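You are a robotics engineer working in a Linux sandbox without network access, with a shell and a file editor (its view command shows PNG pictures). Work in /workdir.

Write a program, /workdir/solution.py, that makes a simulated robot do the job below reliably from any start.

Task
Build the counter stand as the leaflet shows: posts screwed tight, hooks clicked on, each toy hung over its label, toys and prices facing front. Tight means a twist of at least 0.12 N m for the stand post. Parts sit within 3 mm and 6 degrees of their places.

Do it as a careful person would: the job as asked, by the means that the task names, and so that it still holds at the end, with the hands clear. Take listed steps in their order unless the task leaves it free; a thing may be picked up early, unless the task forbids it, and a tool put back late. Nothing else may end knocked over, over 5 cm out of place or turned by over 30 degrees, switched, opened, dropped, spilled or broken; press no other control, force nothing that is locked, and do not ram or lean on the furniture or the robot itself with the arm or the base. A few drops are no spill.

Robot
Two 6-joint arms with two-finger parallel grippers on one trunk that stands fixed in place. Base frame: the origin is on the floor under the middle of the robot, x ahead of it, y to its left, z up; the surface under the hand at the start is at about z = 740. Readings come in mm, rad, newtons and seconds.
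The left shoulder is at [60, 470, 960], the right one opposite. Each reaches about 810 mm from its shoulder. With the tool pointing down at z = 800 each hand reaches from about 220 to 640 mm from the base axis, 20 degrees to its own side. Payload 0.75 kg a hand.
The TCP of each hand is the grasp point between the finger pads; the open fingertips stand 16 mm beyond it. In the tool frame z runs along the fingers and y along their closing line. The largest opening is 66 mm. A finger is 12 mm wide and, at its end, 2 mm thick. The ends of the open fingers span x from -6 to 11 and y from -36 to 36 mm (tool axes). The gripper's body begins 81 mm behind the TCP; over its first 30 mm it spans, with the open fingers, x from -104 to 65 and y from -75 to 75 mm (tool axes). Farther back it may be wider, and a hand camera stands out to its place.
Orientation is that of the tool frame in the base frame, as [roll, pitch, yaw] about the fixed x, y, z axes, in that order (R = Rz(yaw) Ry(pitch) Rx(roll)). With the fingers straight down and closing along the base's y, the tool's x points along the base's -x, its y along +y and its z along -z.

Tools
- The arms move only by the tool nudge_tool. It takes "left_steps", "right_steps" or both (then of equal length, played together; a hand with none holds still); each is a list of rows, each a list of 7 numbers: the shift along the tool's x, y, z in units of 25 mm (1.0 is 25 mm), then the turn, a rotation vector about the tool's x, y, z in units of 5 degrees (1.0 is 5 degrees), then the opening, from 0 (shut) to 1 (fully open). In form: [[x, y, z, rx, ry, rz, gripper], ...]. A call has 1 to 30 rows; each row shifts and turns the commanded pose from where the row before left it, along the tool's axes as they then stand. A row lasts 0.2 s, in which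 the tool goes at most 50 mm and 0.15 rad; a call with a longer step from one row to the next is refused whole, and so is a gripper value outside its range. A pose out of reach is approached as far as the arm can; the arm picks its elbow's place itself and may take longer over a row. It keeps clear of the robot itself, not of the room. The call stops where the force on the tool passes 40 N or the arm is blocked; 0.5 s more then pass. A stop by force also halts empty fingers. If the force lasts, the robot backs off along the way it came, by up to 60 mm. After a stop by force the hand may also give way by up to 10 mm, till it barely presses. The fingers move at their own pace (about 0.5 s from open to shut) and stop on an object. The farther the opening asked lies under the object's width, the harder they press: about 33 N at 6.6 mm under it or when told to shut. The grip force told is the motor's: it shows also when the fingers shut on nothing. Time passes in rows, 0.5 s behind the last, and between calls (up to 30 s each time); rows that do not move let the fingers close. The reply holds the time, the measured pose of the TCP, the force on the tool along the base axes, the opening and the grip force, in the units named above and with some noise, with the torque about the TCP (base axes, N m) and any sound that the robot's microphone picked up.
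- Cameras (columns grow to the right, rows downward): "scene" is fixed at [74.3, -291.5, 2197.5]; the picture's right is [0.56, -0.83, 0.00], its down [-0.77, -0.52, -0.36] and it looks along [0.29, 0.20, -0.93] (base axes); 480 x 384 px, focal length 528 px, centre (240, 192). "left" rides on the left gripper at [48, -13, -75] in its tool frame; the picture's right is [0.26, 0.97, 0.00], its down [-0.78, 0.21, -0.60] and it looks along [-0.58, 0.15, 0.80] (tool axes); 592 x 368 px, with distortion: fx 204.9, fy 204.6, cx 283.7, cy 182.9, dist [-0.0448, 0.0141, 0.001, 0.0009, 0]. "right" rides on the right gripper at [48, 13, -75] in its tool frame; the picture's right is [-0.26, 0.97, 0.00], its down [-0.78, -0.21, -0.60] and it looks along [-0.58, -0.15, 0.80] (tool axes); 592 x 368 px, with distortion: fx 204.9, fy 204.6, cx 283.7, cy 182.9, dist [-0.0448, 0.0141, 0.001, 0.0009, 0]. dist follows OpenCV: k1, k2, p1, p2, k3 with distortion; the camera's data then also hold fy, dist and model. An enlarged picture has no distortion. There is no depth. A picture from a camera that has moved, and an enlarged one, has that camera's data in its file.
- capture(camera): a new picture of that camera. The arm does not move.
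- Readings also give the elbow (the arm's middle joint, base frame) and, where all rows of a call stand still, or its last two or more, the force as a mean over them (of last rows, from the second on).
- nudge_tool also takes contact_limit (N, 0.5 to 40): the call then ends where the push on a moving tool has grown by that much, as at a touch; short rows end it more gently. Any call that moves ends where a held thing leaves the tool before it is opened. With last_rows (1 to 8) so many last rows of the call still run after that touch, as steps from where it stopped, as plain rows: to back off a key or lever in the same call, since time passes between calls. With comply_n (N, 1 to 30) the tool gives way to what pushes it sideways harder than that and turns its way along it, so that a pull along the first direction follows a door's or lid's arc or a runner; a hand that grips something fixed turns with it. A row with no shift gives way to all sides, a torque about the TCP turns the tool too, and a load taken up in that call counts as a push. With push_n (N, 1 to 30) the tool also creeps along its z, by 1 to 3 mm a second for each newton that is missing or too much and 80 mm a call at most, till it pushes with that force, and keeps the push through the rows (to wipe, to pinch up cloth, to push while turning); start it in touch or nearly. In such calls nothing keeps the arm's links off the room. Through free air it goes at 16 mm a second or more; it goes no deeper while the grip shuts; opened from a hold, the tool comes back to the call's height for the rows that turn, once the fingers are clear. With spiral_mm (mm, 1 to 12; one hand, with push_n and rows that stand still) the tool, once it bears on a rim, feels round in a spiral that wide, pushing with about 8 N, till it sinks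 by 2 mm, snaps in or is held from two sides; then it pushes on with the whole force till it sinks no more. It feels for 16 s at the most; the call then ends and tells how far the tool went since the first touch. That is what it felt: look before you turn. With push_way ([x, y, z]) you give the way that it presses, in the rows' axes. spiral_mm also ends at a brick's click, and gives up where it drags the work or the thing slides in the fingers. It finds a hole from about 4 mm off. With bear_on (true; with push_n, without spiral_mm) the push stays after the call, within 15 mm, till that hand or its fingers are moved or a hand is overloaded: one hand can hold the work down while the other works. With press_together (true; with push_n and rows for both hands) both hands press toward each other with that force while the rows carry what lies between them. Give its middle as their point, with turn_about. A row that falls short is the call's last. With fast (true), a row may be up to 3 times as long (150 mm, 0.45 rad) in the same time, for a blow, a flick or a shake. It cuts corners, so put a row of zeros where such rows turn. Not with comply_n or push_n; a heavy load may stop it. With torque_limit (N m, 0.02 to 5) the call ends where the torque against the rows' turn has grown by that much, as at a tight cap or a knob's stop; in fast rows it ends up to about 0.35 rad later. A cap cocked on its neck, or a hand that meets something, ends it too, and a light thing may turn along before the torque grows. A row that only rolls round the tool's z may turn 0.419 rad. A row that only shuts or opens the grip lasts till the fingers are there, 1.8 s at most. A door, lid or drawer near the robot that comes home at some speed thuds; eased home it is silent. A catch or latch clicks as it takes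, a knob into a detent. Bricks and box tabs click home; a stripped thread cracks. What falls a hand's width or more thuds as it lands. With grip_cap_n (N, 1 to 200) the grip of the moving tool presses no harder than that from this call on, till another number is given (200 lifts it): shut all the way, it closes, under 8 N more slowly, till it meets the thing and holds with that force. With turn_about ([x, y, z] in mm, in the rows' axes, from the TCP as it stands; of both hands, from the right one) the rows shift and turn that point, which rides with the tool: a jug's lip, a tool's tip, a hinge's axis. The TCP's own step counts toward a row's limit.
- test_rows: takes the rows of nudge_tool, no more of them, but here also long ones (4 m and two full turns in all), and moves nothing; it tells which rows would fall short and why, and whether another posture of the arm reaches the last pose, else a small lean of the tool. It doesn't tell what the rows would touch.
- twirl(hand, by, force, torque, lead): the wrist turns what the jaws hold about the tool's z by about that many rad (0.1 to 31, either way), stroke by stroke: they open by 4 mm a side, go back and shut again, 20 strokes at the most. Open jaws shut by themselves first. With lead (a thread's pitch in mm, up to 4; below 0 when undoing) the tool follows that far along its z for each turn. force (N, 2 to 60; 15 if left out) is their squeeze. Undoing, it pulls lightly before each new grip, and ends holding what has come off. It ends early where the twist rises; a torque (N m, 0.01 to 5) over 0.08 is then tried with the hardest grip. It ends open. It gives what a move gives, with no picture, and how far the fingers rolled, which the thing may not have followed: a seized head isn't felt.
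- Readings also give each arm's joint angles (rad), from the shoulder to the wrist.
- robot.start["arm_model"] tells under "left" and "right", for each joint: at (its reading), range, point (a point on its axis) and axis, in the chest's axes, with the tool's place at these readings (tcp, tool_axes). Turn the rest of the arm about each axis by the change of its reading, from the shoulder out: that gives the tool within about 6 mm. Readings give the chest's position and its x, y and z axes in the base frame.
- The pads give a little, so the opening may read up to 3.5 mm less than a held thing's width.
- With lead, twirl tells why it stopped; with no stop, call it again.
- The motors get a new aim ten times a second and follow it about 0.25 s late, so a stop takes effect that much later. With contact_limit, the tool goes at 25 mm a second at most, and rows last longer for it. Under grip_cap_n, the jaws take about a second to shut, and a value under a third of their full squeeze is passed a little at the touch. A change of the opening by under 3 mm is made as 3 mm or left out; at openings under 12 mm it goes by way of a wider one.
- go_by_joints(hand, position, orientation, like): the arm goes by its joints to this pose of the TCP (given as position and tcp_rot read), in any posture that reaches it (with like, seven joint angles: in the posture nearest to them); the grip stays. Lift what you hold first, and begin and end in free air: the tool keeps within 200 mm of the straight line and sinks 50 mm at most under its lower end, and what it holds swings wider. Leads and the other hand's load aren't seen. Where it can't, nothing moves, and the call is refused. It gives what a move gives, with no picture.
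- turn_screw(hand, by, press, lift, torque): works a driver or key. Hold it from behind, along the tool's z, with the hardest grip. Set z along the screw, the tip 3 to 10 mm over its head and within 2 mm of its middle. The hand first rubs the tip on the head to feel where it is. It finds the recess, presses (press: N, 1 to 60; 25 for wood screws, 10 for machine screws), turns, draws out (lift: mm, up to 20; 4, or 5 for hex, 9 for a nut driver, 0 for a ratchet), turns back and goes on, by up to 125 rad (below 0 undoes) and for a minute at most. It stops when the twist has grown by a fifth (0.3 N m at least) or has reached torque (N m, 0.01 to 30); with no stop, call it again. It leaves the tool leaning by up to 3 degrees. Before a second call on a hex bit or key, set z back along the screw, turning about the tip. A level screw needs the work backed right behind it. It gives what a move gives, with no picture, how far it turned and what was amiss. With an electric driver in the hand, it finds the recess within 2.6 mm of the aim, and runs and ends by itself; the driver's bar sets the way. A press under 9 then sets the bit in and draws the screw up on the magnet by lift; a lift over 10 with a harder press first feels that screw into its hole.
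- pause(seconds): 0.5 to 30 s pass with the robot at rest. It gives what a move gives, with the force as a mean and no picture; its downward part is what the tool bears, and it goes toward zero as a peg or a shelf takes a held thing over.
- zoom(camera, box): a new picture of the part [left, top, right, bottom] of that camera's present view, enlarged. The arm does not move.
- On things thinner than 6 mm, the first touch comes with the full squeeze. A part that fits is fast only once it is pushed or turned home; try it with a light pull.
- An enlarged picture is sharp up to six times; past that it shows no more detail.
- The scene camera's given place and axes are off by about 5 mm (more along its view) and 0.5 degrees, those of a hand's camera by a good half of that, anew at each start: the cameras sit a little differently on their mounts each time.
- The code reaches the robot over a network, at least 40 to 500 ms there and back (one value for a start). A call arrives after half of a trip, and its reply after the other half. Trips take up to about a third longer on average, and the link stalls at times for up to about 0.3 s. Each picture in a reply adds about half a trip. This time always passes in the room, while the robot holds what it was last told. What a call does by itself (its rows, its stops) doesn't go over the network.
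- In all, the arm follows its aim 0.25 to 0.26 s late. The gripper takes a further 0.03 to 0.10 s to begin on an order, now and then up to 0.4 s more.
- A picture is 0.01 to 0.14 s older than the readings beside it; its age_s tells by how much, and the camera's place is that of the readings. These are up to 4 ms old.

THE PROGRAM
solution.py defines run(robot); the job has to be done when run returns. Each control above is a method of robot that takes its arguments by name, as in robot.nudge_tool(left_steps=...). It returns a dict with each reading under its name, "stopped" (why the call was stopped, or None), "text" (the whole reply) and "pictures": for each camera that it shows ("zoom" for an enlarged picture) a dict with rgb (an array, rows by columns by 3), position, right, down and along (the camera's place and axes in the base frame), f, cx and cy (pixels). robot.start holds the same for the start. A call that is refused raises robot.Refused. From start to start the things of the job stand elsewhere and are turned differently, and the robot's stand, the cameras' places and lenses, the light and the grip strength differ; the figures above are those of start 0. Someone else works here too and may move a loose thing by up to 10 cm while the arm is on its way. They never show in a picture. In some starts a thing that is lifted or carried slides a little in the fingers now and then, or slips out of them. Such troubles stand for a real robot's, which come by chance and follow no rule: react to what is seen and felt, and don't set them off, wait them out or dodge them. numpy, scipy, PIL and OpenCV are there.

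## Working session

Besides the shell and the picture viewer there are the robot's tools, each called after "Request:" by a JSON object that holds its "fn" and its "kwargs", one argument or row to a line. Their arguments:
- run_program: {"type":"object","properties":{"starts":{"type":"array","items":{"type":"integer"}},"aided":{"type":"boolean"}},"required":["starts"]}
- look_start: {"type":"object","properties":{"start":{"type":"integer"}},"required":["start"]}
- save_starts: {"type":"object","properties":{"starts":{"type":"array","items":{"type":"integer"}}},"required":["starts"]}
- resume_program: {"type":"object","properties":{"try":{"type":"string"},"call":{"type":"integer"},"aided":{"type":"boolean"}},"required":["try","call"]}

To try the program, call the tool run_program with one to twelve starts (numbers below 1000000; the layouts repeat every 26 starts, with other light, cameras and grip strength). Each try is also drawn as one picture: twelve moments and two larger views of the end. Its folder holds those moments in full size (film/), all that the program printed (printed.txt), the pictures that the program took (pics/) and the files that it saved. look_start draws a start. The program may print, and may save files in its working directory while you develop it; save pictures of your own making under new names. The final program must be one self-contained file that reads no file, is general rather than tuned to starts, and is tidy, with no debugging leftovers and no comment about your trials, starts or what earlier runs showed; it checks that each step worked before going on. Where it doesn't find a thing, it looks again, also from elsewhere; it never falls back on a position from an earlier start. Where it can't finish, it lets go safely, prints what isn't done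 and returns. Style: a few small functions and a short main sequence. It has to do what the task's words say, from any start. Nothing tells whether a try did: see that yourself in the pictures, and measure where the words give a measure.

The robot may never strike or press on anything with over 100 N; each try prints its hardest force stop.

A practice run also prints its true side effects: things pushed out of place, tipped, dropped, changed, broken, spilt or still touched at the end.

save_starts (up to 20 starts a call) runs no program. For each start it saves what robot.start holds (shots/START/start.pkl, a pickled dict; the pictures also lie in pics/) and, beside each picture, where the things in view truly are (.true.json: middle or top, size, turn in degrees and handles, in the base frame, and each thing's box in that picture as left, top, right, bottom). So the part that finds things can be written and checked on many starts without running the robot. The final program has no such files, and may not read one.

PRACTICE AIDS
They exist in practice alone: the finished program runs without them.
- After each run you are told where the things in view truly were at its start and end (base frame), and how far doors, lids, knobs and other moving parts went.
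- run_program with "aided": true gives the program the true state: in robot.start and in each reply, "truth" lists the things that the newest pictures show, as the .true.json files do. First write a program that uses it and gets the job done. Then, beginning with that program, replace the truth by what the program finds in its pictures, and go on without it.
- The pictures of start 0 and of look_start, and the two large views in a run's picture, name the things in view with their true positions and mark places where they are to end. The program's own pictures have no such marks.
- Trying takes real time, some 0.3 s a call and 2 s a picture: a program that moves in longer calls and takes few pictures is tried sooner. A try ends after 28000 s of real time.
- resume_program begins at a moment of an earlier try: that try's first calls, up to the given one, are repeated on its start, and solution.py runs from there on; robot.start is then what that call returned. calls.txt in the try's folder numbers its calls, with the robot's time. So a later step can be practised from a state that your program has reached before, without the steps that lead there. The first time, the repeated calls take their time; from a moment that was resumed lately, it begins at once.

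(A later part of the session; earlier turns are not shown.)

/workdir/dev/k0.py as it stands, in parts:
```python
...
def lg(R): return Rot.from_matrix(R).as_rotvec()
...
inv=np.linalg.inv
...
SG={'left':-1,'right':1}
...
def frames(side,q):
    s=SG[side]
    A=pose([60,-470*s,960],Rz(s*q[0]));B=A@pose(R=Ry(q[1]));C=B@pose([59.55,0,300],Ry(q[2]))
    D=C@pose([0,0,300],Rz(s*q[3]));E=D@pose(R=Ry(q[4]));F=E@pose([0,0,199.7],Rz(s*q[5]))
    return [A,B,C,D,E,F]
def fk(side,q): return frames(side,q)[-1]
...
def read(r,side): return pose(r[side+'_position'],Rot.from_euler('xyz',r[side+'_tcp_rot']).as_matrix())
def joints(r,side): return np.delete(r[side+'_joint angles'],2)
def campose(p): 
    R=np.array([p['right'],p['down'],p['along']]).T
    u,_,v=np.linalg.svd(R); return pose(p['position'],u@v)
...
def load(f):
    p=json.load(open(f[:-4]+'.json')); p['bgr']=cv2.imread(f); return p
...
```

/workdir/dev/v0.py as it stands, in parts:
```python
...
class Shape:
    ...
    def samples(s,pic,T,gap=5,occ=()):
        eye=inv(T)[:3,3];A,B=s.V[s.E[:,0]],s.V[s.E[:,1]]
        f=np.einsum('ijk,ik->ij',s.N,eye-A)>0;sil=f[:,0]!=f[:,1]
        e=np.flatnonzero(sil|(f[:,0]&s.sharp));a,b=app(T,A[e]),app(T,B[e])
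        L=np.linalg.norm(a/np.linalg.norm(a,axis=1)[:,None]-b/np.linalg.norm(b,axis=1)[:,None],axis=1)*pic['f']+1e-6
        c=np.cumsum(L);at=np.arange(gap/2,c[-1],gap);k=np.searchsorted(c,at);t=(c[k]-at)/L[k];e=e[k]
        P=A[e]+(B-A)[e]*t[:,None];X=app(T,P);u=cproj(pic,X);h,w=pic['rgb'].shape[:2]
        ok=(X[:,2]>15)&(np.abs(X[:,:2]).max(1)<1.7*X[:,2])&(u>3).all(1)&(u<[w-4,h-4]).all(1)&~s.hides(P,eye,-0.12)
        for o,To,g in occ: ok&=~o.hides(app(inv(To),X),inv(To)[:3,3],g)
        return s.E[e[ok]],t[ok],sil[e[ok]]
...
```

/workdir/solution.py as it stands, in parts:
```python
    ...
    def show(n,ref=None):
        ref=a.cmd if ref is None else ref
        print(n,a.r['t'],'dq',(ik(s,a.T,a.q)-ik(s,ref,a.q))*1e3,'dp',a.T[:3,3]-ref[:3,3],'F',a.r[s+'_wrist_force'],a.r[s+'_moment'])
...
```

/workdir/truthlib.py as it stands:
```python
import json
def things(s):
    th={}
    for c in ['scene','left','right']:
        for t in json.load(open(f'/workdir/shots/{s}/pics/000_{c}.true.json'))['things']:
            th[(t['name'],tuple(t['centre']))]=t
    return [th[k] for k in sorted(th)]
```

```bash
cd /workdir; python - <<'E'
import pickle,numpy as np,sys
sys.path.insert(0,'dev')
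from k0 import *
np.set_printoptions(precision=3,suppress=True,linewidth=200)
D=pickle.load(open('runs/007_start5/data.pkl','rb'))['data']
d=D['card'];print(d.keys())
for k in ('pic',):
    if k in d: print({a:b for a,b in d[k].items() if a!='rgb'})
print({a:b for a,b in d['zoom'][0].items() if a!='rgb'})
print(d['r']['text'])
d=D['grip1']
for z in d['zoom']: print(z['position'],z['along'],z['f'],z['cx'],z['cy'])
S=pickle.load(open('shots/5/start.pkl','rb'));print(S.keys());print({a:b for a,b in S['pictures']['scene'].items() if a!='rgb'})
for s in range(4):
    S=pickle.load(open(f'shots/{s}/start.pkl','rb'))
    for k in SG:
        M=inv(read(S,k))@campose(S['pictures'][k]);print(k,M[:3,3],lg(M[:3,:3]),S['pictures'][k]['f'],(fk(k,joints(S,k))-read(S,k))[:3,3])
E
cat tmp/e6.py | head -40; python -c "
from truthlib import *
for t in things(5): print(t['name'],t['centre'],t.get('yaw'),{k:v for k,v in t.items() if k not in('name','centre','yaw','box')})"
```

```text
import sys;sys.path.insert(0,'/workdir/dev')
from m0 import *
np.set_printoptions(precision=2,suppress=True,linewidth=220)
def finger(p,w):
    p=NS(**p);return [np.array([[x,s*(w/2+y),z] for z,xs,ys in[(p.zt,(p.x0,p.x1),(p.a0,p.a1)),(-28,(p.X0,p.X1),(p.A0,p.A1))] for x in xs for y in ys]) for s in(1,-1)]
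P=dict(zt=16,x0=-2.2,x1=7.8,a0=0,a1=1.6,X0=-16,X1=16,A0=2.4,A1=18)
rear=lambda w:Shape([box(-33,24,s*(w/2+3),s*(w/2+23),-80,-38) for s in(1,-1)]+[box(-25,16,s*(w/2+2.5),s*(w/2+18),-40,-27) for s in(1,-1)])
vs=[]
for s in range(40):
    d=pickle.load(open(f'shots/{s}/start.pkl','rb'))
    for side in SG:
        pic=d['pictures'][side];vs.append(dict(pic=pic,T0=inv(campose(pic))@read(d,side),w=66,k=(s,side)))
DD=pickle.load(open('runs/007_start5/data.pkl','rb'))
for d in DD['data']:
    if 'own' in d:
        for pic in d['own']: vs.append(dict(pic=pic,T0=inv(campose(pic))@read(d['r'],'right'),w=d['r']['right_width'],k=(5,'right')))
    else: pic=d['zoom'][0];vs.append(dict(pic=pic,T0=inv(campose(pic))@read(d['r'],d['side']),w=66,k=(5,d['side'])))
m=np.array([inv(v['T0'])[:3,3] for v in vs if v['k']==(5,'right')]);print(m[0],m.mean(0),m.std(0),[v['w'] for v in vs[-10:]])
K=list({v['k']:0 for v in vs});X=np.zeros((len(K),6));free=list(P);nf=len(free);W0=np.r_[[1/4]*3,[1/.004**2]*3]
for L in (8,8,6,6,5,4,3,2,1.5,1,1,1):
    H=np.diag(np.r_[[.1]*nf,np.tile(W0,len(K))]);g=np.r_[np.zeros(nf),-(X*W0).ravel()];qs=[]
    for v in vs:
        i=K.index(v['k']);pic=v['pic'];T=tw(X[i])@v['T0'];S=Shape(finger(P,v['w']));E,t,sil=S.samples(pic,T,5,[(rear(v['w']),T,2)]);E,t=E[sil],t[sil];v['T']=T;v['S']=S
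        LL=L*pic['f']/205;z,n,w=match(pic,S.V,E,t,T,LL);f=lambda V,T:((cproj(pic,app(T,pts(V,E,t)))-z)*n).sum(1);r=f(S.V,T)
        J=np.array([(f(np.vstack(finger({**P,k:P[k]+.01},v['w'])),T)-r)/.01 for k in free]+[(f(S.V,tw(e*1e-4)@T)-r)/1e-4 for e in np.eye(6)]).T
        W=w/(1+(r/(LL/3))**2);ix=np.r_[:nf,nf+6*i:nf+6*i+6];H[np.ix_(ix,ix)]+=J.T*W@J;g[ix]-=J.T@(W*r);qs.append(np.median(abs(r)))
    x=np.linalg.solve(H,g);X+=x[nf:].reshape(-1,6)
    for k,d in zip(free,x): P[k]+=d
print({k:round(float(v),2) for k,v in P.items()},np.percentile(qs,[10,50,90]),np.array(qs[-10:]));print(X[::2].mean(0),X[1::2].mean(0),X.std(0),X[10:12])
ims=[draw(v['pic'],[(v['S'],v['T'])],1.1) for v in (vs[0],vs[-1],vs[-5])]
grid(ims,3,'a.png')
p=pickle.load(open('runs/006_start5/data.pkl','rb'))['scene'][0];ims=[]
for z in (833,740):
    Y,Xx=np.meshgrid(np.arange(900,-900,-2.),np.arange(1100,-100,-2.));u=(proj(p,np.stack([Xx,Y,0*Y+z],-1))-.5).astype('f4');im=cv2.remap(p['rgb'][...,::-1],u[...,0],u[...,1],cv2.INTER_CUBIC)
    for x in range(0,1100,100): im[(1100-x)//2,::4]=(0,255,0);cv2.putText(im,str(x),(0,(1100-x)//2),0,.4,(255,255,255))
    for y in range(-800,900,200): im[::4,(900-y)//2]=(0,255,0);cv2.putText(im,str(y),((900-y)//2,12),0,.4,(255,255,255))
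    ims.append(im)
grid([cv2.imread('tmp/a.png'),np.hstack(ims)],1,'a.png')
blue toy card [269.0, 470.0, 751.0] 88.0 {'size': [72.0, 22.0, 112.0], 'tilt': 90, 'foot_top_z': [740.0, 762.0]}
display hook [556.0, -308.0, 782.0] -90.0 {'size': [24.0, 88.0, 48.0], 'tilt': 3, 'foot_top_z': [756.0, 808.0]}
display hook [556.0, -262.0, 782.0] -90.0 {'size': [24.0, 88.0, 48.0], 'tilt': 3, 'foot_top_z': [756.0, 808.0]}
display hook [587.0, -162.0, 750.0] 164.0 {'size': [24.0, 88.0, 48.0], 'tilt': 90, 'foot_top_z': [736.0, 765.0]}
green toy card [666.0, 324.0, 751.0] 69.0 {'size': [72.0, 22.0, 112.0], 'tilt': 90, 'foot_top_z': [740.0, 762.0]}
header sign [322.0, 50.0, 770.0] -90.0 {'size': [364.0, 20.0, 60.0], 'tilt': 0, 'foot_top_z': [740.0, 800.0]}
hook bar [410.0, 50.0, 765.0] -90.0 {'size': [364.0, 24.0, 50.0], 'tilt': 0, 'foot_top_z': [740.0, 790.0]}
pink toy card [458.0, 490.0, 755.0] -112.0 {'size': [72.0, 22.0, 112.0], 'tilt': 90, 'foot_top_z': [738.0, 772.0]}
price ticket holder [274.0, -98.0, 753.0] -94.0 {'size': [52.0, 11.0, 26.0], 'tilt': 0, 'foot_top_z': [740.0, 766.0]}
price ticket holder [285.0, -294.0, 753.0] -50.0 {'size': [52.0, 11.0, 26.0], 'tilt': 0, 'foot_top_z': [740.0, 766.0]}
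price ticket holder [454.0, -262.0, 753.0] 33.0 {'size': [52.0, 11.0, 26.0], 'tilt': 0, 'foot_top_z': [740.0, 766.0]}
price ticket holder [463.0, -347.0, 753.0] -50.0 {'size': [52.0, 11.0, 26.0], 'tilt': 0, 'foot_top_z': [740.0, 766.0]}
stand base [525.0, 50.0, 752.0] -90.0 {'size': [384.0, 136.0, 25.0], 'tilt': 0, 'foot_top_z': [740.0, 765.0]}
stand post [585.0, 337.0, 864.0] -90.0 {'size': [28.0, 28.0, 220.0], 'tilt': 0, 'foot_top_z': [754.0, 974.0]}
stand post [585.0, 413.0, 864.0] -90.0 {'size': [28.0, 28.0, 220.0], 'tilt': 0, 'foot_top_z': [754.0, 974.0]}
yellow toy card [592.0, 489.0, 751.0] -10.0 {'size': [72.0, 22.0, 112.0], 'tilt': 90, 'foot_top_z': [740.0, 762.0]}Traceback (most recent call last):
  File "<stdin>", line 6, in <module>
TypeError: list indices must be integers or slices, not str
```

```bash
cd /workdir; python - <<'E'
import pickle,numpy as np,sys
sys.path.insert(0,'dev')
from k0 import *
np.set_printoptions(precision=3,suppress=True,linewidth=200)
D=pickle.load(open('runs/007_start5/data.pkl','rb'))['data']
d=D[0];print(d.keys())
print({a:b for a,b in d['zoom'][0].items() if a!='rgb'})
print(d['r']['text'])
d=D[-2]
for z in d['zoom']: print(z['position'],z['along'],z['f'],z['cx'],z['cy'])
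S=pickle.load(open('shots/5/start.pkl','rb'));print(S.keys());print({a:b for a,b in S['pictures']['scene'].items() if a!='rgb'})
for s in range(4):
    S=pickle.load(open(f'shots/{s}/start.pkl','rb'))
    for k in SG:
        M=inv(read(S,k))@campose(S['pictures'][k]);print(k,M[:3,3],lg(M[:3,:3]),S['pictures'][k]['f'],(fk(k,joints(S,k))-read(S,k))[:3,3])
for d in D[:14]:
    M=inv(read(d['r'],d['side']))@campose(d['zoom'][0]);print(d['side'],M[:3,3],lg(M[:3,:3]))
E
```

```text
dict_keys(['name', 'side', 'r', 'pic', 'zoom'])
{'position': array([ 556.3, -165.1,  910.7]), 'right': array([-0.105, -0.995, -0.007]), 'down': array([-0.976,  0.102,  0.194]), 'along': array([-0.193,  0.027, -0.981]), 'f': 495.7, 'cx': 314.1, 'cy': 390.1, 'age_s': 0.047}
t: 15.4
left_position: [251.4, 559.9, 1116.5]
left_tcp_rot: [-3.136, -0.01, 3.142]
left_wrist_force: [1.7, 0.1, 0.7]
left_mean force: [1.61, 0.21, 0.84]
left_moment: [-0.02, -0.01, 0.05]
left_width: 66.0
left_gripper_force: 0.1
left_joint angles: [-0.44, -0.461, 0.0, 1.826, 0.0, 1.789, -0.44]
left_elbow: [-12.0, 436.0, 1255.0]
right_position: [544.3, -162.8, 821.2]
right_tcp_rot: [3.027, -0.431, 0.18]
right_wrist_force: [0.9, -0.6, 1.8]
right_mean force: [0.67, 0.37, 1.22]
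right_moment: [-0.07, 0.05, 0.01]
right_width: 66.0
right_gripper_force: 0.0
right_joint angles: [0.668, 0.728, 0.0, 1.339, -0.433, 0.789, -2.363]
right_elbow: [251.0, -319.0, 1144.0]
right joints allow a turn about the tool's z of: [5.411, -0.698]
chest position: [0.2, -0.0, 960.0]
chest axes: [[1.0, 0.0, 0.0], [0.0, 1.0, 0.0], [0.0, 0.0, 1.0]]
[ 330.7  139.5 1061.3] [-0.235 -0.904 -0.356] 256.8 259.9 241.1
[ 330.7  139.5 1061.3] [-0.235 -0.904 -0.356] 598.7 308.4 396.5
dict_keys(['stopped', 'text', 't', 'left_position', 'left_tcp_rot', 'left_wrist_force', 'left_moment', 'left_width', 'left_gripper_force', 'left_joint angles', 'left_elbow', 'right_position', 'right_tcp_rot', 'right_wrist_force', 'right_moment', 'right_width', 'right_gripper_force', 'right_joint angles', 'right_elbow', 'chest position', 'chest axes', 'pictures', 'arm_model'])
{'position': array([ 148.6,  -63.3, 1960.9]), 'right': array([ 0.231, -0.973,  0.   ]), 'down': array([-0.947, -0.225, -0.229]), 'along': array([ 0.223,  0.053, -0.974]), 'f': 370.0, 'cx': 240.0, 'cy': 192.0, 'age_s': 0.029}
left [ 48.378 -12.161 -74.708] [-0.543 -0.418  1.265] 204.9 [-0.348 -0.136  0.246]
right [ 48.544  12.893 -75.185] [-0.448 -0.581  1.761] 204.9 [ 0.302 -0.097  0.262]
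left [ 47.595 -12.981 -74.695] [-0.544 -0.417  1.266] 204.9 [ 0.28   0.358 -0.477]
right [ 47.406  13.141 -75.487] [-0.449 -0.581  1.76 ] 204.9 [ 0.232  0.22  -0.241]
left [ 48.801 -12.157 -74.85 ] [-0.545 -0.421  1.264] 204.9 [ 0.154  0.292 -0.266]
right [ 48.776  12.547 -75.248] [-0.449 -0.583  1.761] 204.9 [-0.5   -0.304 -0.597]
left [ 48.478 -13.185 -74.834] [-0.544 -0.42   1.263] 204.9 [-0.034  0.287 -0.368]
right [ 47.778  12.291 -75.194] [-0.45  -0.583  1.758] 204.9 [ 0.458 -0.046  0.119]
right [ 47.744  13.136 -75.548] [-0.449 -0.584  1.761]
right [ 47.935  11.899 -74.979] [-0.445 -0.581  1.761]
right [ 49.038  12.495 -75.422] [-0.448 -0.581  1.761]
right [ 48.457  12.671 -75.703] [-0.448 -0.581  1.763]
right [ 49.061  13.158 -75.178] [-0.452 -0.582  1.761]
right [ 47.729  13.229 -75.447] [-0.449 -0.584  1.762]
right [ 48.193  12.435 -75.794] [-0.447 -0.582  1.761]
right [ 48.225  12.847 -75.631] [-0.447 -0.583  1.762]
right [ 48.433  12.787 -75.749] [-0.448 -0.581  1.762]
right [ 48.411  13.467 -75.217] [-0.45  -0.583  1.761]
right [ 48.11   11.926 -75.457] [-0.445 -0.584  1.761]
right [ 47.691  12.497 -75.678] [-0.448 -0.584  1.761]
right [ 48.545  12.579 -75.783] [-0.447 -0.582  1.762]
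left [ 48.152 -12.511 -75.384] [-0.544 -0.418  1.267]
```

```bash
cd /workdir; python - <<'E'
import pickle,numpy as np,sys
sys.path.insert(0,'dev')
from k0 import *
np.set_printoptions(precision=3,suppress=True,linewidth=200)
for k in SG:
  A=[];B=[];C=[]
  for s in range(40):
    S=pickle.load(open(f'shots/{s}/start.pkl','rb'))
    c=campose(S['pictures'][k]);t=read(S,k);j=fk(k,joints(S,k))
    f=lambda M:np.r_[M[:3,3],lg(M[:3,:3])*1e3]
    A.append(f(inv(t)@c));B.append(f(inv(j)@c));C.append(f(inv(j)@t))
  for n,a in (('tool-cam',A),('fk-cam',B),('fk-tool',C)): print(k,n,np.mean(a,0),np.std(a,0))
D=pickle.load(open('runs/007_start5/data.pkl','rb'))['data']
for d in D[:12]: print(d['pic']['position'],d['zoom'][0]['position'],d['pic']['along'],d['zoom'][0]['along'])
E
cat tmp/e2.py | head -40
```

```text
left tool-cam [  48.193  -13.018  -74.799 -543.658 -418.651 1264.445] [0.5   0.452 0.17  1.264 1.137 1.077]
left fk-cam [  48.141  -13.138  -74.747 -544.173 -419.148 1263.675] [0.532 0.467 0.308 1.409 1.34  1.493]
left fk-tool [-0.102 -0.097  0.017  0.084 -0.761 -0.599] [0.255 0.211 0.317 0.986 0.993 1.037]
right tool-cam [  48.02    12.558  -75.413 -448.369 -582.246 1759.386] [0.58  0.506 0.189 1.396 1.109 1.269]
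right fk-cam [  48.004   12.613  -75.36  -448.649 -583.253 1760.255] [0.589 0.515 0.389 1.707 1.191 0.987]
right fk-tool [-0.056 -0.011  0.016  0.184 -0.717  1.083] [0.27  0.274 0.377 1.039 1.04  0.985]
[ 556.4 -165.1  910.7] [ 556.3 -165.1  910.7] [-0.192  0.027 -0.981] [-0.193  0.027 -0.981]
[487.  -81.4 852.4] [487.  -81.4 852.3] [ 0.648 -0.689 -0.325] [ 0.648 -0.689 -0.325]
[ 407.1 -344.6  849. ] [ 407.1 -344.6  849. ] [ 0.766  0.535 -0.357] [ 0.766  0.535 -0.357]
[ 468.  -419.2  869.1] [ 467.9 -419.3  869.1] [ 0.352  0.802 -0.483] [ 0.352  0.802 -0.483]
[ 519.4 -291.9  959.2] [ 519.4 -291.9  959.2] [ 0.233  0.191 -0.954] [ 0.233  0.191 -0.954]
[ 546.1 -583.5  808.7] [ 546.1 -583.5  808.7] [ 0.124  0.984 -0.129] [ 0.124  0.984 -0.129]
[ 435.6 -465.1  846.7] [ 435.6 -465.1  846.7] [ 0.921 -0.025 -0.389] [ 0.921 -0.025 -0.389]
[ 369.1 -424.   807.6] [ 369.1 -424.   807.6] [ 0.803  0.581 -0.131] [ 0.803  0.581 -0.131]
[ 328.1 -164.5  885.7] [ 328.1 -164.6  885.7] [ 0.709  0.435 -0.555] [ 0.709  0.435 -0.555]
[ 406.8 -239.3  835.2] [ 406.8 -239.3  835.2] [ 0.223  0.943 -0.246] [ 0.223  0.943 -0.246]
[ 400.1 -100.   909.7] [ 400.1 -100.   909.7] [-0.04  -0.296 -0.954] [-0.04  -0.296 -0.954]
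[ 348.  -233.1  861.3] [ 348.  -233.1  861.3] [-0.442  0.775 -0.453] [-0.442  0.775 -0.453]
import sys;sys.path.insert(0,'/workdir/dev')
from v0 import *
np.set_printoptions(precision=2,suppress=True,linewidth=220)
out=pickle.load(open('tmp/err.pkl','rb'))
AX=[2,1,1,2,1,2];d=np.pi/180;U=np.array([1,1,1,d,d,d])
def grav(side,q):
    F=frames(side,q);cm=[(1,.8,[20,0,200]),(2,.5,[0,0,100]),(3,.4,[0,0,-50]),(4,.1,[0,0,40]),(5,.6,[-10,0,-100])]
    return np.array([sum(np.cross(app(F[k],c)-F[j][:3,3],[0,0,-9.81e-3*m]) for k,m,c in cm if k>=j)@F[j][:3,AX[j]] for j in range(6)])
def ut(T): return np.r_[T[:3,3],lg(T[:3,:3])]
def Ad(T):
    R=T[:3,:3];return np.block([[R,np.cross(T[:3,3],R.T).T],[np.zeros((3,3)),R]])
def feats(o,side):
    T=read(o['r'],side);q=ik(side,T,joints(o['r'],side));F=frames(side,q);g=grav(side,q)
    J=np.array([Ad(inv(T)@f)[:,3+a] for f,a in zip(F,AX)]).T*d
    qc=ik(side,o['cmd'],q);gt=-T[2,:3]
    return dict(off=(J,3),mount=(Ad(inv(T)@o['C'])*U,[2,2,2,.2,.2,.2]),tool=(np.diag(U),[10,10,10,3,3,3]),grav=((J*g)[:,1:],[.5,.5,2,2,5]),base=(Ad(inv(T)@pose([60,-470*SG[side],960]))*U,[10,10,10,1,1,1]),
      lash=((J*np.tanh(g/.05))[:,1:],1),lag=(J*np.tanh((qc-q)/.003),1),lin=(J*(q-[.5,.3,1.6,0,1.2,0]),1),full=(np.hstack([Ad(inv(T)@f)*U for f in F[:5]]),[2,2,2,.3,.3,.3]*5),
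      gt=(np.hstack([np.diag(U)*x for x in gt]),[5,5,5,1,1,1]*3),s2=(np.hstack([J*np.sin(2*q),J*np.cos(2*q)]),.5))
sets=[x.split() for x in sys.argv[1:]]
for names in sets:
 print(names)
 for s in out:
  for side in SG:
    os_=[o for o in out[s] if o['side']==side and o['q']>.8];A=[];y=[];W=[]
    for o in os_:
        f=feats(o,side);T=read(o['r'],side)
        A.append(np.hstack([f[n][0] for n in names]));sd=np.concatenate([np.ones(f[n][0].shape[1])*f[n][1] for n in names])
        y.append(ut(inv(T)@o['Ct']@inv(o['C'])@T));K=Ad(inv(o['B'])@o['Ct']@inv(o['C'])@T@pose(R=rv(-y[-1][3:])));W.append(np.linalg.cholesky(inv(inv(K.T@o['H']@K)+np.diag((U*[.3,.3,.3,.05,.05,.05])**2))).T)
    A,y,W=map(np.array,(A,y,W));w=np.ones(len(y))
    for _ in range(20):
        M=(W@A*w[:,None,None]).reshape(-1,len(sd));b=((W@y[...,None])[...,0]*w[:,None]).ravel();x=np.linalg.solve(M.T@M+np.diag(.3/sd**2),M.T@b)
        e=y-A@x;c=((W@e[...,None])**2).sum((1,2));w=1/np.sqrt(1+c/10)
    print(s,side[0],'chi %.1f'%np.median(c),'med',np.median(abs(e/U),0)*1.48,x if names is sets[-1] else '')
```

```bash
cd /workdir; python tmp/e2.py "off mount base full grav" "off" | cut -c1-90 | head -8; sed -e "s/^sets=/for s in out:\n  for o in out[s]:\n    o['C']=read(o['r'],o['side'])@{'left':pose([48.2,-13,-74.8],rv([-.5437,-.4187,1.2645])),'right':pose([48.1,12.55,-75.4],rv([-.4484,-.5822,1.7595]))}[o['side']]\nsets=/" tmp/e2.py > tmp/e2b.py;  python tmp/e2b.py "off mount base full grav" "off mount base full" "off mount base grav" "off mount base" "off mount base grav lash lag" "off mount base grav lash"| cut -c1-260
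```

```text
['off', 'mount', 'base', 'full', 'grav']
5 l chi 1.0 med [0.79 0.81 0.97 0.17 0.16 0.09] 
5 r chi 0.6 med [0.57 0.85 0.69 0.1  0.12 0.13] 
21 l chi 0.8 med [0.7  0.87 0.86 0.2  0.15 0.07] 
21 r chi 1.0 med [0.97 0.95 0.71 0.14 0.13 0.16] 
31 l chi 1.7 med [1.09 1.49 1.34 0.35 0.3  0.12] 
31 r chi 1.0 med [0.84 1.04 0.93 0.11 0.16 0.13] 
['off']
['off', 'mount', 'base', 'full', 'grav']
5 l chi 1.4 med [0.7  0.82 1.08 0.16 0.16 0.1 ] 
5 r chi 0.8 med [0.62 0.86 0.75 0.12 0.12 0.15] 
21 l chi 1.1 med [0.88 0.95 0.86 0.18 0.14 0.07] 
21 r chi 1.3 med [0.93 0.9  0.62 0.15 0.15 0.15] 
31 l chi 2.3 med [1.14 1.54 1.38 0.34 0.32 0.13] 
31 r chi 1.1 med [0.9  0.87 1.04 0.15 0.14 0.13] 
['off', 'mount', 'base', 'full']
5 l chi 1.4 med [0.73 0.84 1.06 0.19 0.14 0.1 ] 
5 r chi 1.1 med [0.57 0.77 0.84 0.13 0.1  0.14] 
21 l chi 1.0 med [0.95 1.   0.89 0.17 0.13 0.09] 
21 r chi 1.3 med [0.9  0.94 0.65 0.15 0.15 0.16] 
31 l chi 2.4 med [1.11 1.74 1.32 0.36 0.31 0.13] 
31 r chi 1.1 med [0.94 0.88 1.05 0.14 0.15 0.13] 
['off', 'mount', 'base', 'grav']
5 l chi 1.5 med [0.76 0.86 1.26 0.16 0.17 0.09] 
5 r chi 1.3 med [0.59 0.71 0.85 0.14 0.11 0.14] 
21 l chi 1.2 med [0.81 0.93 1.21 0.16 0.13 0.11] 
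21 r chi 1.9 med [1.03 1.05 0.76 0.15 0.13 0.17] 
31 l chi 2.4 med [1.09 1.61 1.56 0.34 0.35 0.13] 
31 r chi 1.7 med [1.16 0.71 1.08 0.17 0.18 0.14] 
['off', 'mount', 'base']
5 l chi 1.7 med [0.82 0.87 1.33 0.18 0.16 0.09] 
5 r chi 2.0 med [0.67 0.72 0.82 0.15 0.11 0.14] 
21 l chi 1.2 med [0.69 0.83 1.28 0.16 0.13 0.1 ] 
21 r chi 1.7 med [1.09 0.99 0.84 0.16 0.14 0.15] 
31 l chi 2.4 med [1.11 1.75 1.67 0.34 0.34 0.14] 
31 r chi 2.1 med [0.96 0.83 1.23 0.16 0.19 0.13] 
['off', 'mount', 'base', 'grav', 'lash', 'lag']
5 l chi 1.5 med [0.77 0.91 1.21 0.16 0.16 0.09] 
5 r chi 1.3 med [0.56 0.72 0.75 0.13 0.11 0.14] 
21 l chi 1.2 med [0.79 0.97 1.26 0.16 0.14 0.1 ] 
21 r chi 1.7 med [1.12 0.91 0.74 0.15 0.13 0.15] 
31 l chi 2.2 med [1.07 1.63 1.52 0.34 0.36 0.13] 
31 r chi 1.6 med [1.17 0.83 1.1  0.17 0.17 0.14] 
['off', 'mount', 'base', 'grav', 'lash']
5 l chi 1.5 med [0.77 0.86 1.25 0.16 0.17 0.08] [ 0.46 -0.21  0.23 -1.44 -1.27  0.23  2.26  1.31 -3.15  0.02  0.14  0.08 -4.15  1.73  0.55 -0.07  0.33  0.05 -0.02 -0.06  0.03  0.01 -4.44 -0.02  0.03 -0.01 -0.    0.24]
5 r chi 1.3 med [0.6  0.72 0.85 0.14 0.11 0.14] [-0.8   0.11  0.23  3.08  2.55  3.71 -0.81  0.9  -2.85  0.14 -0.03  0.01  8.75 -3.6  -1.57  0.22 -0.41 -0.09  0.01 -0.07  0.1  -0.14 -1.78  0.01  0.03 -0.01  0.    0.11]
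21 l chi 1.3 med [0.75 0.91 1.18 0.16 0.12 0.1 ] [ 0.14 -0.26 -0.1  -0.33  0.07 -1.83  0.86 -1.46 -0.6   0.01  0.19  0.12 -1.64  0.64  0.41  0.01  0.32  0.02 -0.   -0.02  0.09 -0.01  0.54 -0.03 -0.01 -0.01  0.02 -0.03]
21 r chi 1.7 med [1.04 0.98 0.8  0.15 0.14 0.16] [ 0.43 -0.03 -0.28 -1.74 -1.61 -0.29  1.45  0.89 -0.18  0.01  0.02 -0.   -7.37  2.17 -0.14  0.01  0.18  0.05  0.01 -0.04  0.05 -0.02 -7.55 -0.   -0.03 -0.01  0.    0.43]
31 l chi 2.4 med [1.06 1.64 1.54 0.34 0.36 0.12] [ 0.44 -0.29  0.22 -1.47 -1.31  0.3   1.7   0.62  1.76 -0.27  0.05  0.02 -3.77  1.75  1.52  0.02  0.47  0.05 -0.03 -0.02  0.23  0.08 -0.02 -0.03  0.02 -0.04 -0.01  0.01]
31 r chi 1.6 med [1.16 0.77 1.07 0.17 0.18 0.14] [-0.76 -0.01  0.29  3.12  2.58  3.42 -0.92  1.48  3.68 -0.24  0.1   0.1   9.32 -3.44  0.43 -0.09 -0.08 -0.08 -0.   -0.09 -0.06 -0.18 -2.87 -0.    0.03 -0.02 -0.01  0.1 ]
```

```bash
mkdir -p /workdir/src; cd /workdir/src
cat > 00_head.py <<'E'
"""Builds the counter toy stand of the leaflet with two soft arms.

All places (the arms' links, the cameras, the parts) are frames of one Kalman filter, which is fed by fitting the
parts' known outlines to enlarged pictures. Each part is found, picked, handed over if need be, set into its place
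and looked at again. Lengths are in mm and angles in rad; a part's front is its -y and its top its +z.
"""
import itertools
from dataclasses import dataclass

import cv2
import numpy as np
from numpy.lib.stride_tricks import sliding_window_view
from numpy.linalg import inv, norm
from scipy.sparse.csgraph import dijkstra
from scipy.spatial import ConvexHull
from scipy.spatial.transform import Rotation

DEG = np.pi / 180
X, Y, Z = np.eye(3)
TABLE = 740.0
RANDOM = np.random.default_rng(0)


class Mishap(Exception):
    """A step did not go as it should."""
E
cat > 10_geometry.py <<'E'
# ------------------------------------------------------------------------------------------------------- geometry

def unit(vector):
    vector = np.asarray(vector, float)
    return vector / (norm(vector, axis=-1, keepdims=True) + 1e-12)


def pose(place=(0, 0, 0), turn=(0, 0, 0)):
    """Rigid transform from a shift and a rotation vector. Like the functions below, it also takes stacks."""
    place, turn = np.broadcast_arrays(place, turn)
    result = np.zeros(place.shape[:-1] + (4, 4))
    result[..., :3, :3] = Rotation.from_rotvec(1.0 * turn.reshape(-1, 3)).as_matrix().reshape(place.shape + (3,))
    result[..., :3, 3], result[..., 3, 3] = place, 1
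    return result


def facing(place, z, y):
    """The pose at `place` that has the given z axis, and its y axis as near to `y` as can be."""
    z, x = unit(z), unit(np.cross(y, z))
    top = np.stack(np.broadcast_arrays(x, np.cross(z, x), z, place), -1)
    return np.concatenate([top, 0 * top[..., :1, :] + [0, 0, 0, 1]], -2)


def screw(motion):
    """The pose that a twist (three shifts, three turns) leads to."""
    half = pose(turn=motion[..., 3:] / 2)
    return half @ pose(motion[..., :3], motion[..., 3:] / 2)


def turn_of(transform):
    return Rotation.from_matrix(transform[..., :3, :3]).as_rotvec()


def twist_of(transform):
    turn = turn_of(transform)
    return np.concatenate([Rotation.from_rotvec(-turn / 2).apply(transform[..., :3, 3]), turn], -1)


def apply(transform, points):
    moved = np.atleast_2d(points) @ transform[..., :3, :3].swapaxes(-1, -2) + transform[..., None, :3, 3]
    return moved[..., 0, :] if np.ndim(points) == 1 else moved


def adjoint(transform):
    """The matrix that takes twists from the transform's inner axes to its outer ones."""
    x, y, z = transform[:3, 3]
    result = np.zeros((6, 6))
    result[:3, :3] = result[3:, 3:] = transform[:3, :3]
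    result[:3, 3:] = np.array([[0, -z, y], [z, 0, -x], [-y, x, 0]]) @ transform[:3, :3]
    return result


def line(start, end, step):
    """Poses along the straight line from one pose to another, both included, about `step` mm apart."""
    shift, turn = end[:3, 3] - start[:3, 3], turn_of(inv(start) @ end)
    part = np.linspace(0, 1, 2 + int(max(norm(shift), 200 * norm(turn)) / step))[:, None]
    return pose(part * shift) @ start @ pose(turn=part * turn)


def scatter(shift, turn):
    """Covariance of a twist, from standard deviations in mm and in degrees."""
    return np.diag(np.r_[np.ones(3) * shift, np.ones(3) * turn * DEG] ** 2)
E
cat > 20_shapes.py <<'E'
# --------------------------------------------------------------------------------------------------------- shapes

class Shape:
    """Convex solids with printed outlines (`marks`) on them. `clear` solids are in the way but don't show."""

    def __init__(self, solids, marks=(), clear=()):
        hulls = [ConvexHull(corners) for corners in [*solids, *clear]]
        edges = [(hull.points[np.delete(corners, k)], hull.equations[[face, other], :3], number < len(solids))
                 for number, hull in enumerate(hulls) for face, corners in enumerate(hull.simplices)
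                 for k, other in enumerate(hull.neighbors[face])
                 if other > face and hull.equations[face, :3] @ hull.equations[other, :3] < 0.9995]
        edges += [(corners[[k - 1, k]], [normal, normal / 2], True)
                  for corners, normal in marks for k in range(len(corners))]
        self.ends, self.normals, self.shows = (np.array(column) for column in zip(*edges))
        self.sharp = (self.normals[:, 0] * self.normals[:, 1]).sum(1) < 0.8
        planes = [np.unique(hull.equations.round(4), axis=0) for hull in hulls]
        self.planes, self.opaque = np.vstack(planes), len(solids)
        self.first = np.cumsum([0] + [len(some) for some in planes[:-1]])
        self.low, self.high = self.ends.min((0, 1)), self.ends.max((0, 1))
        self.middle, self.radius = (self.low + self.high) / 2, norm(self.high - self.low) / 2

    def distance(self, points):
        """Lower bound of each point's distance from the shape, negative inside."""
        return np.maximum.reduceat(self.planes[:, :3] @ points.T + self.planes[:, 3:], self.first).min(0)

    def hides(self, points, eye, grown):
        """Which points the shape, grown by so many mm, hides from the eye."""
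        slope = (eye - points) @ self.planes[:, :3].T + 1e-9
        cut = (grown - points @ self.planes[:, :3].T - self.planes[:, 3]) / slope
        enters = np.maximum.reduceat(np.where(slope < 0, cut, 0), self.first, 1).clip(0)
        leaves = np.minimum.reduceat(np.where(slope > 0, cut, 1), self.first, 1).clip(None, 1)
        return (enters < leaves)[:, :self.opaque].any(1)

    def outline(self, eye, count):
        """Points spread evenly over the edges that the eye sees, and the edges' directions there."""
        faces = np.einsum("ijk,ik->ij", self.normals, eye - self.ends[:, 0]) > 0
        start, end = self.ends[self.shows & faces.any(1) & (self.sharp | ~faces.all(1))].swapaxes(0, 1)
        length = norm(unit(start - eye) - unit(end - eye), axis=1) + 1e-9
        total = np.cumsum(length)
        along = (np.arange(count) + 0.5) / count * total[-1]
        edge = np.searchsorted(total, along)
        points = start[edge] + (end - start)[edge] * ((total[edge] - along) / length[edge])[:, None]
        seen = ~self.hides(points, eye, -0.12)
        return points[seen], unit(end - start)[edge[seen]]

    def balls(self, step):
        """Small balls (x, y, z, radius) that stand for the shape when it is carried past other things."""
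        edges = [np.linspace(start, end, 2 + int(2 * norm(end - start) / step)) for start, end in self.ends]
        grid = box(*(np.linspace(low, high, 3 + 2 * int((high - low) / step / 5))
                     for low, high in zip(self.low, self.high)))
        points = np.vstack([*edges, grid[self.distance(grid) < 0]])
        kept = np.unique((points / step).round(), axis=0, return_index=True)[1]
        return np.c_[points[kept], np.full(len(kept), step / 3)]


def box(xs, ys, zs):
    return np.array(list(itertools.product(xs, ys, zs)), float)


def both(value):
    return -value, value


def lathe(profile, x=0.0, y=0.0, sides=20):
    angles = np.arange(sides) * 2 * np.pi / sides
    return np.array([(x + r * np.cos(angle), y + r * np.sin(angle), z) for r, z in profile for angle in angles])


def prism(outline, axis, *levels):
    return np.vstack([np.insert(np.array(outline, float), axis, level, 1) for level in levels])


def rod(start, end, radius):
    way = np.subtract(end, start)
    return apply(facing(start, way, X), lathe([(radius, 0), (radius, norm(way))], sides=12))


def oblong(us, vs, radius=0.0):
    """Outline of a rectangle, with rounded corners if a radius is given."""
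    centres = box(np.subtract(us, both(radius)), np.subtract(vs, both(radius)), [0])[[3, 1, 0, 2], :2]
    return [centre + radius * np.array([np.cos(angle), np.sin(angle)]) for k, centre in enumerate(centres)
            for angle in (k + np.linspace(0, 1, 4 if radius else 1)) * np.pi / 2]


SLOTS = (-127.5, -42.5, 42.5, 127.5)
STUDS = both(172.0)
BASE = Shape([box(both(192), both(68), (0, 12)), *(lathe([(4, 11), (4, 24), (3, 25)], x, 42) for x in STUDS)],
             [(prism(oblong((x - 33, x + 33), (-60, -24)), 2, 12), Z) for x in SLOTS])
POST = Shape([lathe([(14, 0), (14, 15.5), (10, 19)]), lathe([(10, 19), (10, 142)]),
              lathe([(6, 142), (6, 211), (3, 220)])])
BAR = Shape([box(both(180), (-13.5, -10), (0, 22)), *(lathe([(10, 0), (10, 50)], x) for x in STUDS),
             *(prism([(x + s * 13.5, 22), (x + s * 16, 25), (x + s * 18, 25), (x + s * 19, 22)], 1, -13.5, -10)
               for x in SLOTS for s in both(1))],
            [*((lathe([(6.3, z)], x), way) for x in STUDS for z, way in ((0, -Z), (50, Z))),
             *((prism(oblong((x - 10.5, x + 10.5), (2, 18)), 1, -13.5), -Y) for x in SLOTS)])
HEADER = Shape([box(both(162), both(2), (0, 60)), *(lathe([(10, 0), (10, 29), (7, 32)], x) for x in STUDS)])
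HOOK = Shape([prism([(-5.3, 3), (-2.3, 3), (-2.3, -17), (-4.7, -20), (-5.3, -20)], 0, -12, 12),
              prism([(5.3, 3), (2.3, 3), (2.3, -12), (4.7, -15), (5.3, -15)], 0, -12, 12),
              box(both(12), both(5.3), (0, 3)),
              rod((0, -5.3, -15.7), (0, -67.3, -15.7), 1.5), rod((0, -67.3, -15.7), (0, -76.3, -10.7), 1.5),
              rod((0, -4.3, -0.8), (0, -14.3, 11.8), 1.5), rod((0, -14.3, 11.8), (0, -80, 11.8), 1.5),
              prism([(-8, 9), (8, 9), (8, 24), (6, 28), (-6, 28), (-8, 24)], 1, -82.7, -80)])
CARD = Shape([prism(oblong(both(36), both(56), 5), 1, -0.8, 0.8)],
             [(prism(oblong(both(13), (38, 47), 3.4), 1, 0.8 * side), side * Y) for side in both(1)],
             [box(both(25), (-21.2, -0.8), (-42, 16))])
PRICE = Shape([box(both(26), both(5.5), (0, 26))])
POST_HOLDER = Shape([box(both(65), both(30), (0, 14))])

FINGER_SECTIONS = [(15, (-1, 8.5), (-0.5, 1.4)), (-28, (-16, 18), (3, 19.3)), (-47, (-33, 25), (3.6, 23)),
                   (-80, (-25, 17), (4, 23))]
FINGERS = [Shape([np.vstack([box(xs, side * np.array(ys), [z]) for z, xs, ys in pair])
                  for pair in itertools.pairwise(FINGER_SECTIONS)]) for side in both(1)]
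FINGERTIPS = Shape([np.vstack([box(xs, side * (33 + np.array(ys)), [z]) for z, xs, ys in FINGER_SECTIONS[:2]])
                    for side in both(1)])
PALM = Shape([box((-32, 22), both(75), (-105, -78)), box((20, 65), both(27), (-115, -71)),
              box((-104, -30), both(25), (-135, -92)), box((-40, 22), both(27), (-215, -100))])
FOREARM = Shape([box(both(25), both(32), (-320, 15))])
UPPER_ARM = Shape([box(both(25), both(35), (-20, 320)), box((0, 85), both(35), (275, 325))])
ROOM = [Shape([box((-500, 1500), both(1500), (600, TABLE))]), Shape([box((-500, 178), both(620), (600, 836))]),
        *(Shape([box((-60, 140), (y - 85, y + 85), (830, 990))]) for y in both(470))]
E
cat > 30_belief.py <<'E'
# ----------------------------------------------------------------------------------------- where things are believed

class Belief:
    """One Kalman filter over the small errors of all frames."""

    def __init__(self):
        self.frames, self.cov = [], np.zeros((0, 0))

    def update(self, jacobian, weight, pull):
        """Takes in a measurement of `jacobian @ errors`, given as an information matrix and vector."""
        shared = self.cov @ jacobian.T
        gain = shared @ inv(np.eye(6) + weight @ jacobian @ shared)
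        self.cov -= gain @ weight @ shared.T
        self.cov = (self.cov + self.cov.T) / 2
        for frame, step in zip(self.frames, screw((gain @ pull).reshape(-1, 6))):
            frame.local = frame.local @ step


class Frame:
    """A pose that hangs on a parent frame (None: the room) by an uncertain transform and a known joint."""

    def __init__(self, belief, parent, local, cov):
        self.belief, self.parent, self.local, self.joint = belief, parent, local, np.eye(4)
        self.rows = slice(len(belief.cov), len(belief.cov) + 6)
        belief.frames.append(self)
        belief.cov = np.pad(belief.cov, (0, 6))
        self.loosen(cov)

    @property
    def pose(self):
        return (self.parent.pose @ self.local if self.parent else self.local) @ self.joint

    def jacobian(self):
        result = self.parent.jacobian() if self.parent else np.zeros((6, len(self.belief.cov)))
        result[:, self.rows] = adjoint(self.pose @ self.joint.T)
        return result

    def seen_from(self, other):
        """The pose in the other frame, its covariance in its own axes, and its Jacobian by all errors."""
        own = self.pose
        jacobian = adjoint(inv(own)) @ (self.jacobian() - (other.jacobian() if other else 0))
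        return inv(other.pose) @ own if other else own, jacobian @ self.belief.cov @ jacobian.T, jacobian

    def loosen(self, cov, axes=None):
        """Adds uncertainty, given in the frame's own axes or in those of a pose in the room."""
        change = np.eye(6) if axes is None else adjoint(inv(self.pose) @ axes)
        self.belief.cov[self.rows, self.rows] += change @ cov @ change.T

    def fade(self, kept):
        self.belief.cov[self.rows] *= kept
        self.belief.cov[:, self.rows] *= kept

    def put(self, parent, local, cov, axes=None):
        """Forgets all about this frame and starts anew."""
        self.parent, self.local = parent, local
        self.fade(0)
        self.loosen(cov, axes)

    def hang_on(self, parent):
        """Makes the frame move with another one from now on."""
        self.local, cov, jacobian = self.seen_from(parent)
        self.parent, shared = parent, jacobian @ self.belief.cov
        shared[:, self.rows] = cov
        self.belief.cov[self.rows], self.belief.cov[:, self.rows] = shared, shared.T


class Body(Frame):
    """A thing on the table. It counts as an obstacle only while it is `known` where it is."""

    def __init__(self, belief, name, shape):
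        super().__init__(belief, None, np.eye(4), scatter(0, 0))
        self.name, self.shape, self.known = name, shape, False

    @property
    def middle(self):
        return apply(self.pose, self.shape.middle)
E
cat > 40_vision.py <<'E'
# ------------------------------------------------------------------------------------- fitting outlines to pictures

DIRECTIONS = 8
LIGHT = ((np.arange(256) / 255) ** 2.2).astype("f4")


def camera_pose(data):
    left, _, right = np.linalg.svd(np.array([data["right"], data["down"], data["along"]]).T)
    return np.r_[np.c_[left @ right, data["position"]], [[0, 0, 0, 1]]]


def edge_maps(rgb):
    """For each of some directions, how surely (0 to 255) an edge runs that way near each pixel."""
    tone = cv2.GaussianBlur(np.sqrt(rgb.astype("f4") + 10) * 20, (0, 0), 0.9)
    dx, dy = cv2.Sobel(tone, -1, 1, 0, scale=1 / 8), cv2.Sobel(tone, -1, 0, 1, scale=1 / 8)
    xx, xy, yy = (cv2.transform(product, np.ones((1, 3))) for product in (dx * dx, dx * dy, dy * dy))
    sure, maps = 255 * (xx + yy) / (xx + yy + 9), []
    for angle in np.arange(DIRECTIONS, dtype="f4") * np.pi / DIRECTIONS:
        share = (xx * np.sin(angle) ** 2 - xy * np.sin(2 * angle) + yy * np.cos(angle) ** 2) / (xx + yy + 1e-3)
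        response = (sure * np.square(np.square(share))).astype("u1")
        maps.append(cv2.GaussianBlur(cv2.dilate(response, np.ones((3, 3), "u1")), (0, 0), 1))
    return np.array(maps)


def direction_of(steps):
    return np.rint(np.arctan2(steps[..., 1], steps[..., 0]) * DIRECTIONS / np.pi).astype(int) % DIRECTIONS


@dataclass
class Fit:
    """A pose in the camera, the share of the outline that shows there, and the pose's information matrix."""
    pose: np.ndarray
    share: float = 0.0
    weight: np.ndarray = None
    surprise: float = 0.0


class Picture:
    """An enlarged picture, which is free of distortion."""

    def __init__(self, data):
        self.rgb, self.focal, self.centre = data["rgb"], data["f"], np.array([data["cx"], data["cy"]]) - 0.5
        self.size = np.array(self.rgb.shape[1::-1])
        self.light, self.maps = cv2.GaussianBlur(LIGHT[self.rgb], (0, 0), 0.6), {}

    def project(self, points):
        return points[..., :2] / points[..., 2:].clip(1) * self.focal + self.centre

    def holds(self, points):
        pixels = self.project(points)
        return (points[:, 2] > 20) & (pixels > 3).all(1) & (pixels < self.size - 4).all(1)

    def light_at(self, pixels):
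        return cv2.remap(self.light, pixels.astype("f4"), None, cv2.INTER_CUBIC, borderMode=cv2.BORDER_REPLICATE)

    def flow(self, placed, points):
        """How the pixels of a body's points move with a twist of the body."""
        seen = apply(placed, points)
        shift = (placed[:2, :3] - (seen[:, :2] / seen[:, 2:])[..., None] * placed[2, :3]) / seen[:, 2:, None]
        return self.focal * np.concatenate([shift, np.cross(points[:, None], shift)], -1)

    def outline(self, shape, placed, screens, count):
        """At most `count` points of a shape's outline that lie in the picture and behind none of the screens."""
        points, ways = shape.outline(inv(placed)[:3, 3], 4 * count)
        kept = np.flatnonzero(self.holds(apply(placed, points)))
        kept = kept[::1 + len(kept) // (2 * count)]
        kept = kept[~hidden(apply(placed, points[kept]), np.zeros(3), screens)]
        kept = kept[np.linspace(0, len(kept) - 1, min(count, len(kept))).astype(int)]
        return points[kept], ways[kept]

    def nearest_edges(self, pixels, normals, reach):
        """How far along each normal the likeliest edge lies, and how sure (0 to 1) it is."""
        offsets = np.arange(-reach - 1, reach + 1.1, 0.5)
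        lanes = [self.light_at((pixels + side * normals[:, ::-1] * [1, -1])[:, None]
                               + normals[:, None] * offsets[:, None]) for side in (-1.5, 0, 1.5)]
        light = sum(lanes) / 3
        slope = norm(light[:, 2:] - light[:, :-2], axis=2)
        before, peak, after = slope[:, :-2], slope[:, 1:-1], slope[:, 2:]
        across = peak - norm(lanes[2] - lanes[0], axis=2)[:, 2:-2] / 3
        contrast = across.clip(0) * 116 / (light[:, 2:-2].mean(2).clip(0) + 0.003) ** 0.545
        sure = ((peak > before) & (peak >= after) & (contrast > 2.5)) * contrast / (contrast + 12)
        best = np.arange(len(pixels)), (sure * np.exp(-(offsets[2:-2] / reach) ** 2)).argmax(1)
        exact = offsets[2:-2] + ((before - after) / np.minimum(before + after - 2 * peak, -1e-6)).clip(-1, 1) / 4
        return exact[best], sure[best]

    def search(self, shape, placed, cov, screens, count):
        """Tries poses round the given one, each at all shifts near by. Returns (score, pose) of the best few."""
        points, ways = self.outline(shape, placed, screens, 100)
        if len(points) < 15:
            return []
        flow = self.flow(placed, points)
        warp = flow - flow.mean(0)
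        wander = 2 * np.sqrt(np.linalg.eigvalsh(flow.mean(0) @ cov @ flow.mean(0).T)[-1]) + 3
        scale = int(np.clip(max(np.sqrt((warp @ cov * warp).sum() / len(warp)) / 3, wander / 16) + 0.5, 1, 6))
        reach = min(int(wander / scale) + 1, 24)
        if scale not in self.maps:
            small = cv2.resize(self.rgb, None, fx=1 / scale, fy=1 / scale, interpolation=cv2.INTER_AREA)
            self.maps[scale] = edge_maps(small)
        side = 2 * reach + 1
        windows = sliding_window_view(np.pad(self.maps[scale], [(0, 0), (side, side), (side, side)]),
                                      (side, side), axis=(1, 2))
        draws = RANDOM.multivariate_normal(np.zeros(6), cov, count, check_valid="ignore")
        tried = placed @ screw(draws * np.linspace(0, 2, count)[:, None] ** 0.5)
        seen = apply(tried, points)
        pixels = self.project(seen)
        directions = direction_of(self.project(apply(tried, points + ways)) - pixels)
        cells = (((pixels + 0.5) // scale).astype(int) + reach + 1).clip(0, np.array(windows.shape[2:0:-1]) - 1)
        results = []
        for trial, way, cell, depth in zip(tried, directions, cells, seen[..., 2].mean(1)):
            _, score, _, spot = cv2.minMaxLoc(windows[way, cell[:, 1], cell[:, 0]].sum(0, dtype="u2"))
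            trial[:2, 3] += (np.array(spot) - reach) * scale * depth / self.focal
            results.append((score / 255 / len(points), trial))
        return self.distinct(results, points, 2 * scale)

    def distinct(self, results, points, apart):
        """The best three of some (score, pose) whose points lie so many pixels apart."""
        results = sorted(results, key=lambda result: -result[0])
        pixels, kept = [self.project(apply(placed, points)) for _, placed in results], []
        for k, (score, _) in enumerate(results):
            if len(kept) < 3 and score > 0.85 * results[0][0] and all(
                    norm(pixels[k] - pixels[other], axis=1).mean() > apart for other in kept):
                kept.append(k)
        return [results[k] for k in kept]

    def refine(self, shape, placed, expected, cov, screens):
        """Pulls an outline that lies nearly right onto the picture's edges."""
        points, ways = self.outline(shape, placed, screens, 220)
        if len(points) < 25:
            return Fit(placed)
        stiffness = inv(cov)
        blur = np.hypot(0.4, 0.15 * self.focal / apply(placed, points)[:, 2].mean())
        for reach in (5, 4, 3, 2, 2):
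            pixels = self.project(apply(placed, points))
            normals = unit(self.project(apply(placed, points + 0.1 * ways)) - pixels)[:, ::-1] * [1, -1]
            offsets, sure = self.nearest_edges(pixels, normals, reach)
            flow = np.einsum("ij,ijk->ik", normals, self.flow(placed, points))
            error, left = twist_of(inv(expected) @ placed), offsets
            for _ in range(4):
                trust = sure / (1 + (left / max(reach / 3, blur)) ** 2) * 30 / len(points) / blur ** 2
                weight = flow.T * trust @ flow
                step = np.linalg.solve(weight + stiffness, flow.T @ (trust * offsets) - stiffness @ error)
                left = offsets - flow @ step
            placed = placed @ screw(step)
        error = twist_of(inv(expected) @ placed)
        share = np.mean(np.minimum(3 * sure, 1) / (1 + (left / (2 * blur)) ** 4))
        return Fit(placed, share, weight, error @ stiffness @ error)

    def fit(self, shape, expected, cov, screens):
        """The likeliest pose of a shape, given where it is expected in the camera and how surely."""
        found, corners = [(0, expected)], box(*zip(shape.low, shape.high))
        flow = self.flow(expected, corners[apply(expected, corners)[:, 2] > 20])
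        warp = flow - flow.sum(0) / max(len(flow), 1)
        rounds = 1 + np.digitize((warp @ cov * warp).sum() / 8, [4 ** 2, 14 ** 2, 50 ** 2])
        for k in range(rounds):
            found = self.distinct([result for _, placed in found for result in
                                   self.search(shape, placed, cov / 8 ** k, screens, 30 if k else 30 * rounds)],
                                  corners, 3)
        fits = [self.refine(shape, placed, expected, cov, screens) for _, placed in found]
        return max(fits, key=lambda fit: fit.share - 0.01 * fit.surprise, default=Fit(expected))


def hidden(points, eye, screens):
    """Which points lie behind one of the screens (shape, pose) for the eye."""
    result = np.zeros(len(points), bool)
    rays = unit(points - eye)
    for shape, placed in screens:
        middle = apply(placed, shape.middle) - eye
        near = ~result & (middle @ middle - (rays @ middle).clip(0) ** 2 < (shape.radius + 1) ** 2)
        if near.any():
            back = inv(placed)
            result[near] = shape.hides(apply(back, points[near]), apply(back, eye), 0.8)
    return result
E
```

```text
(no output)
```

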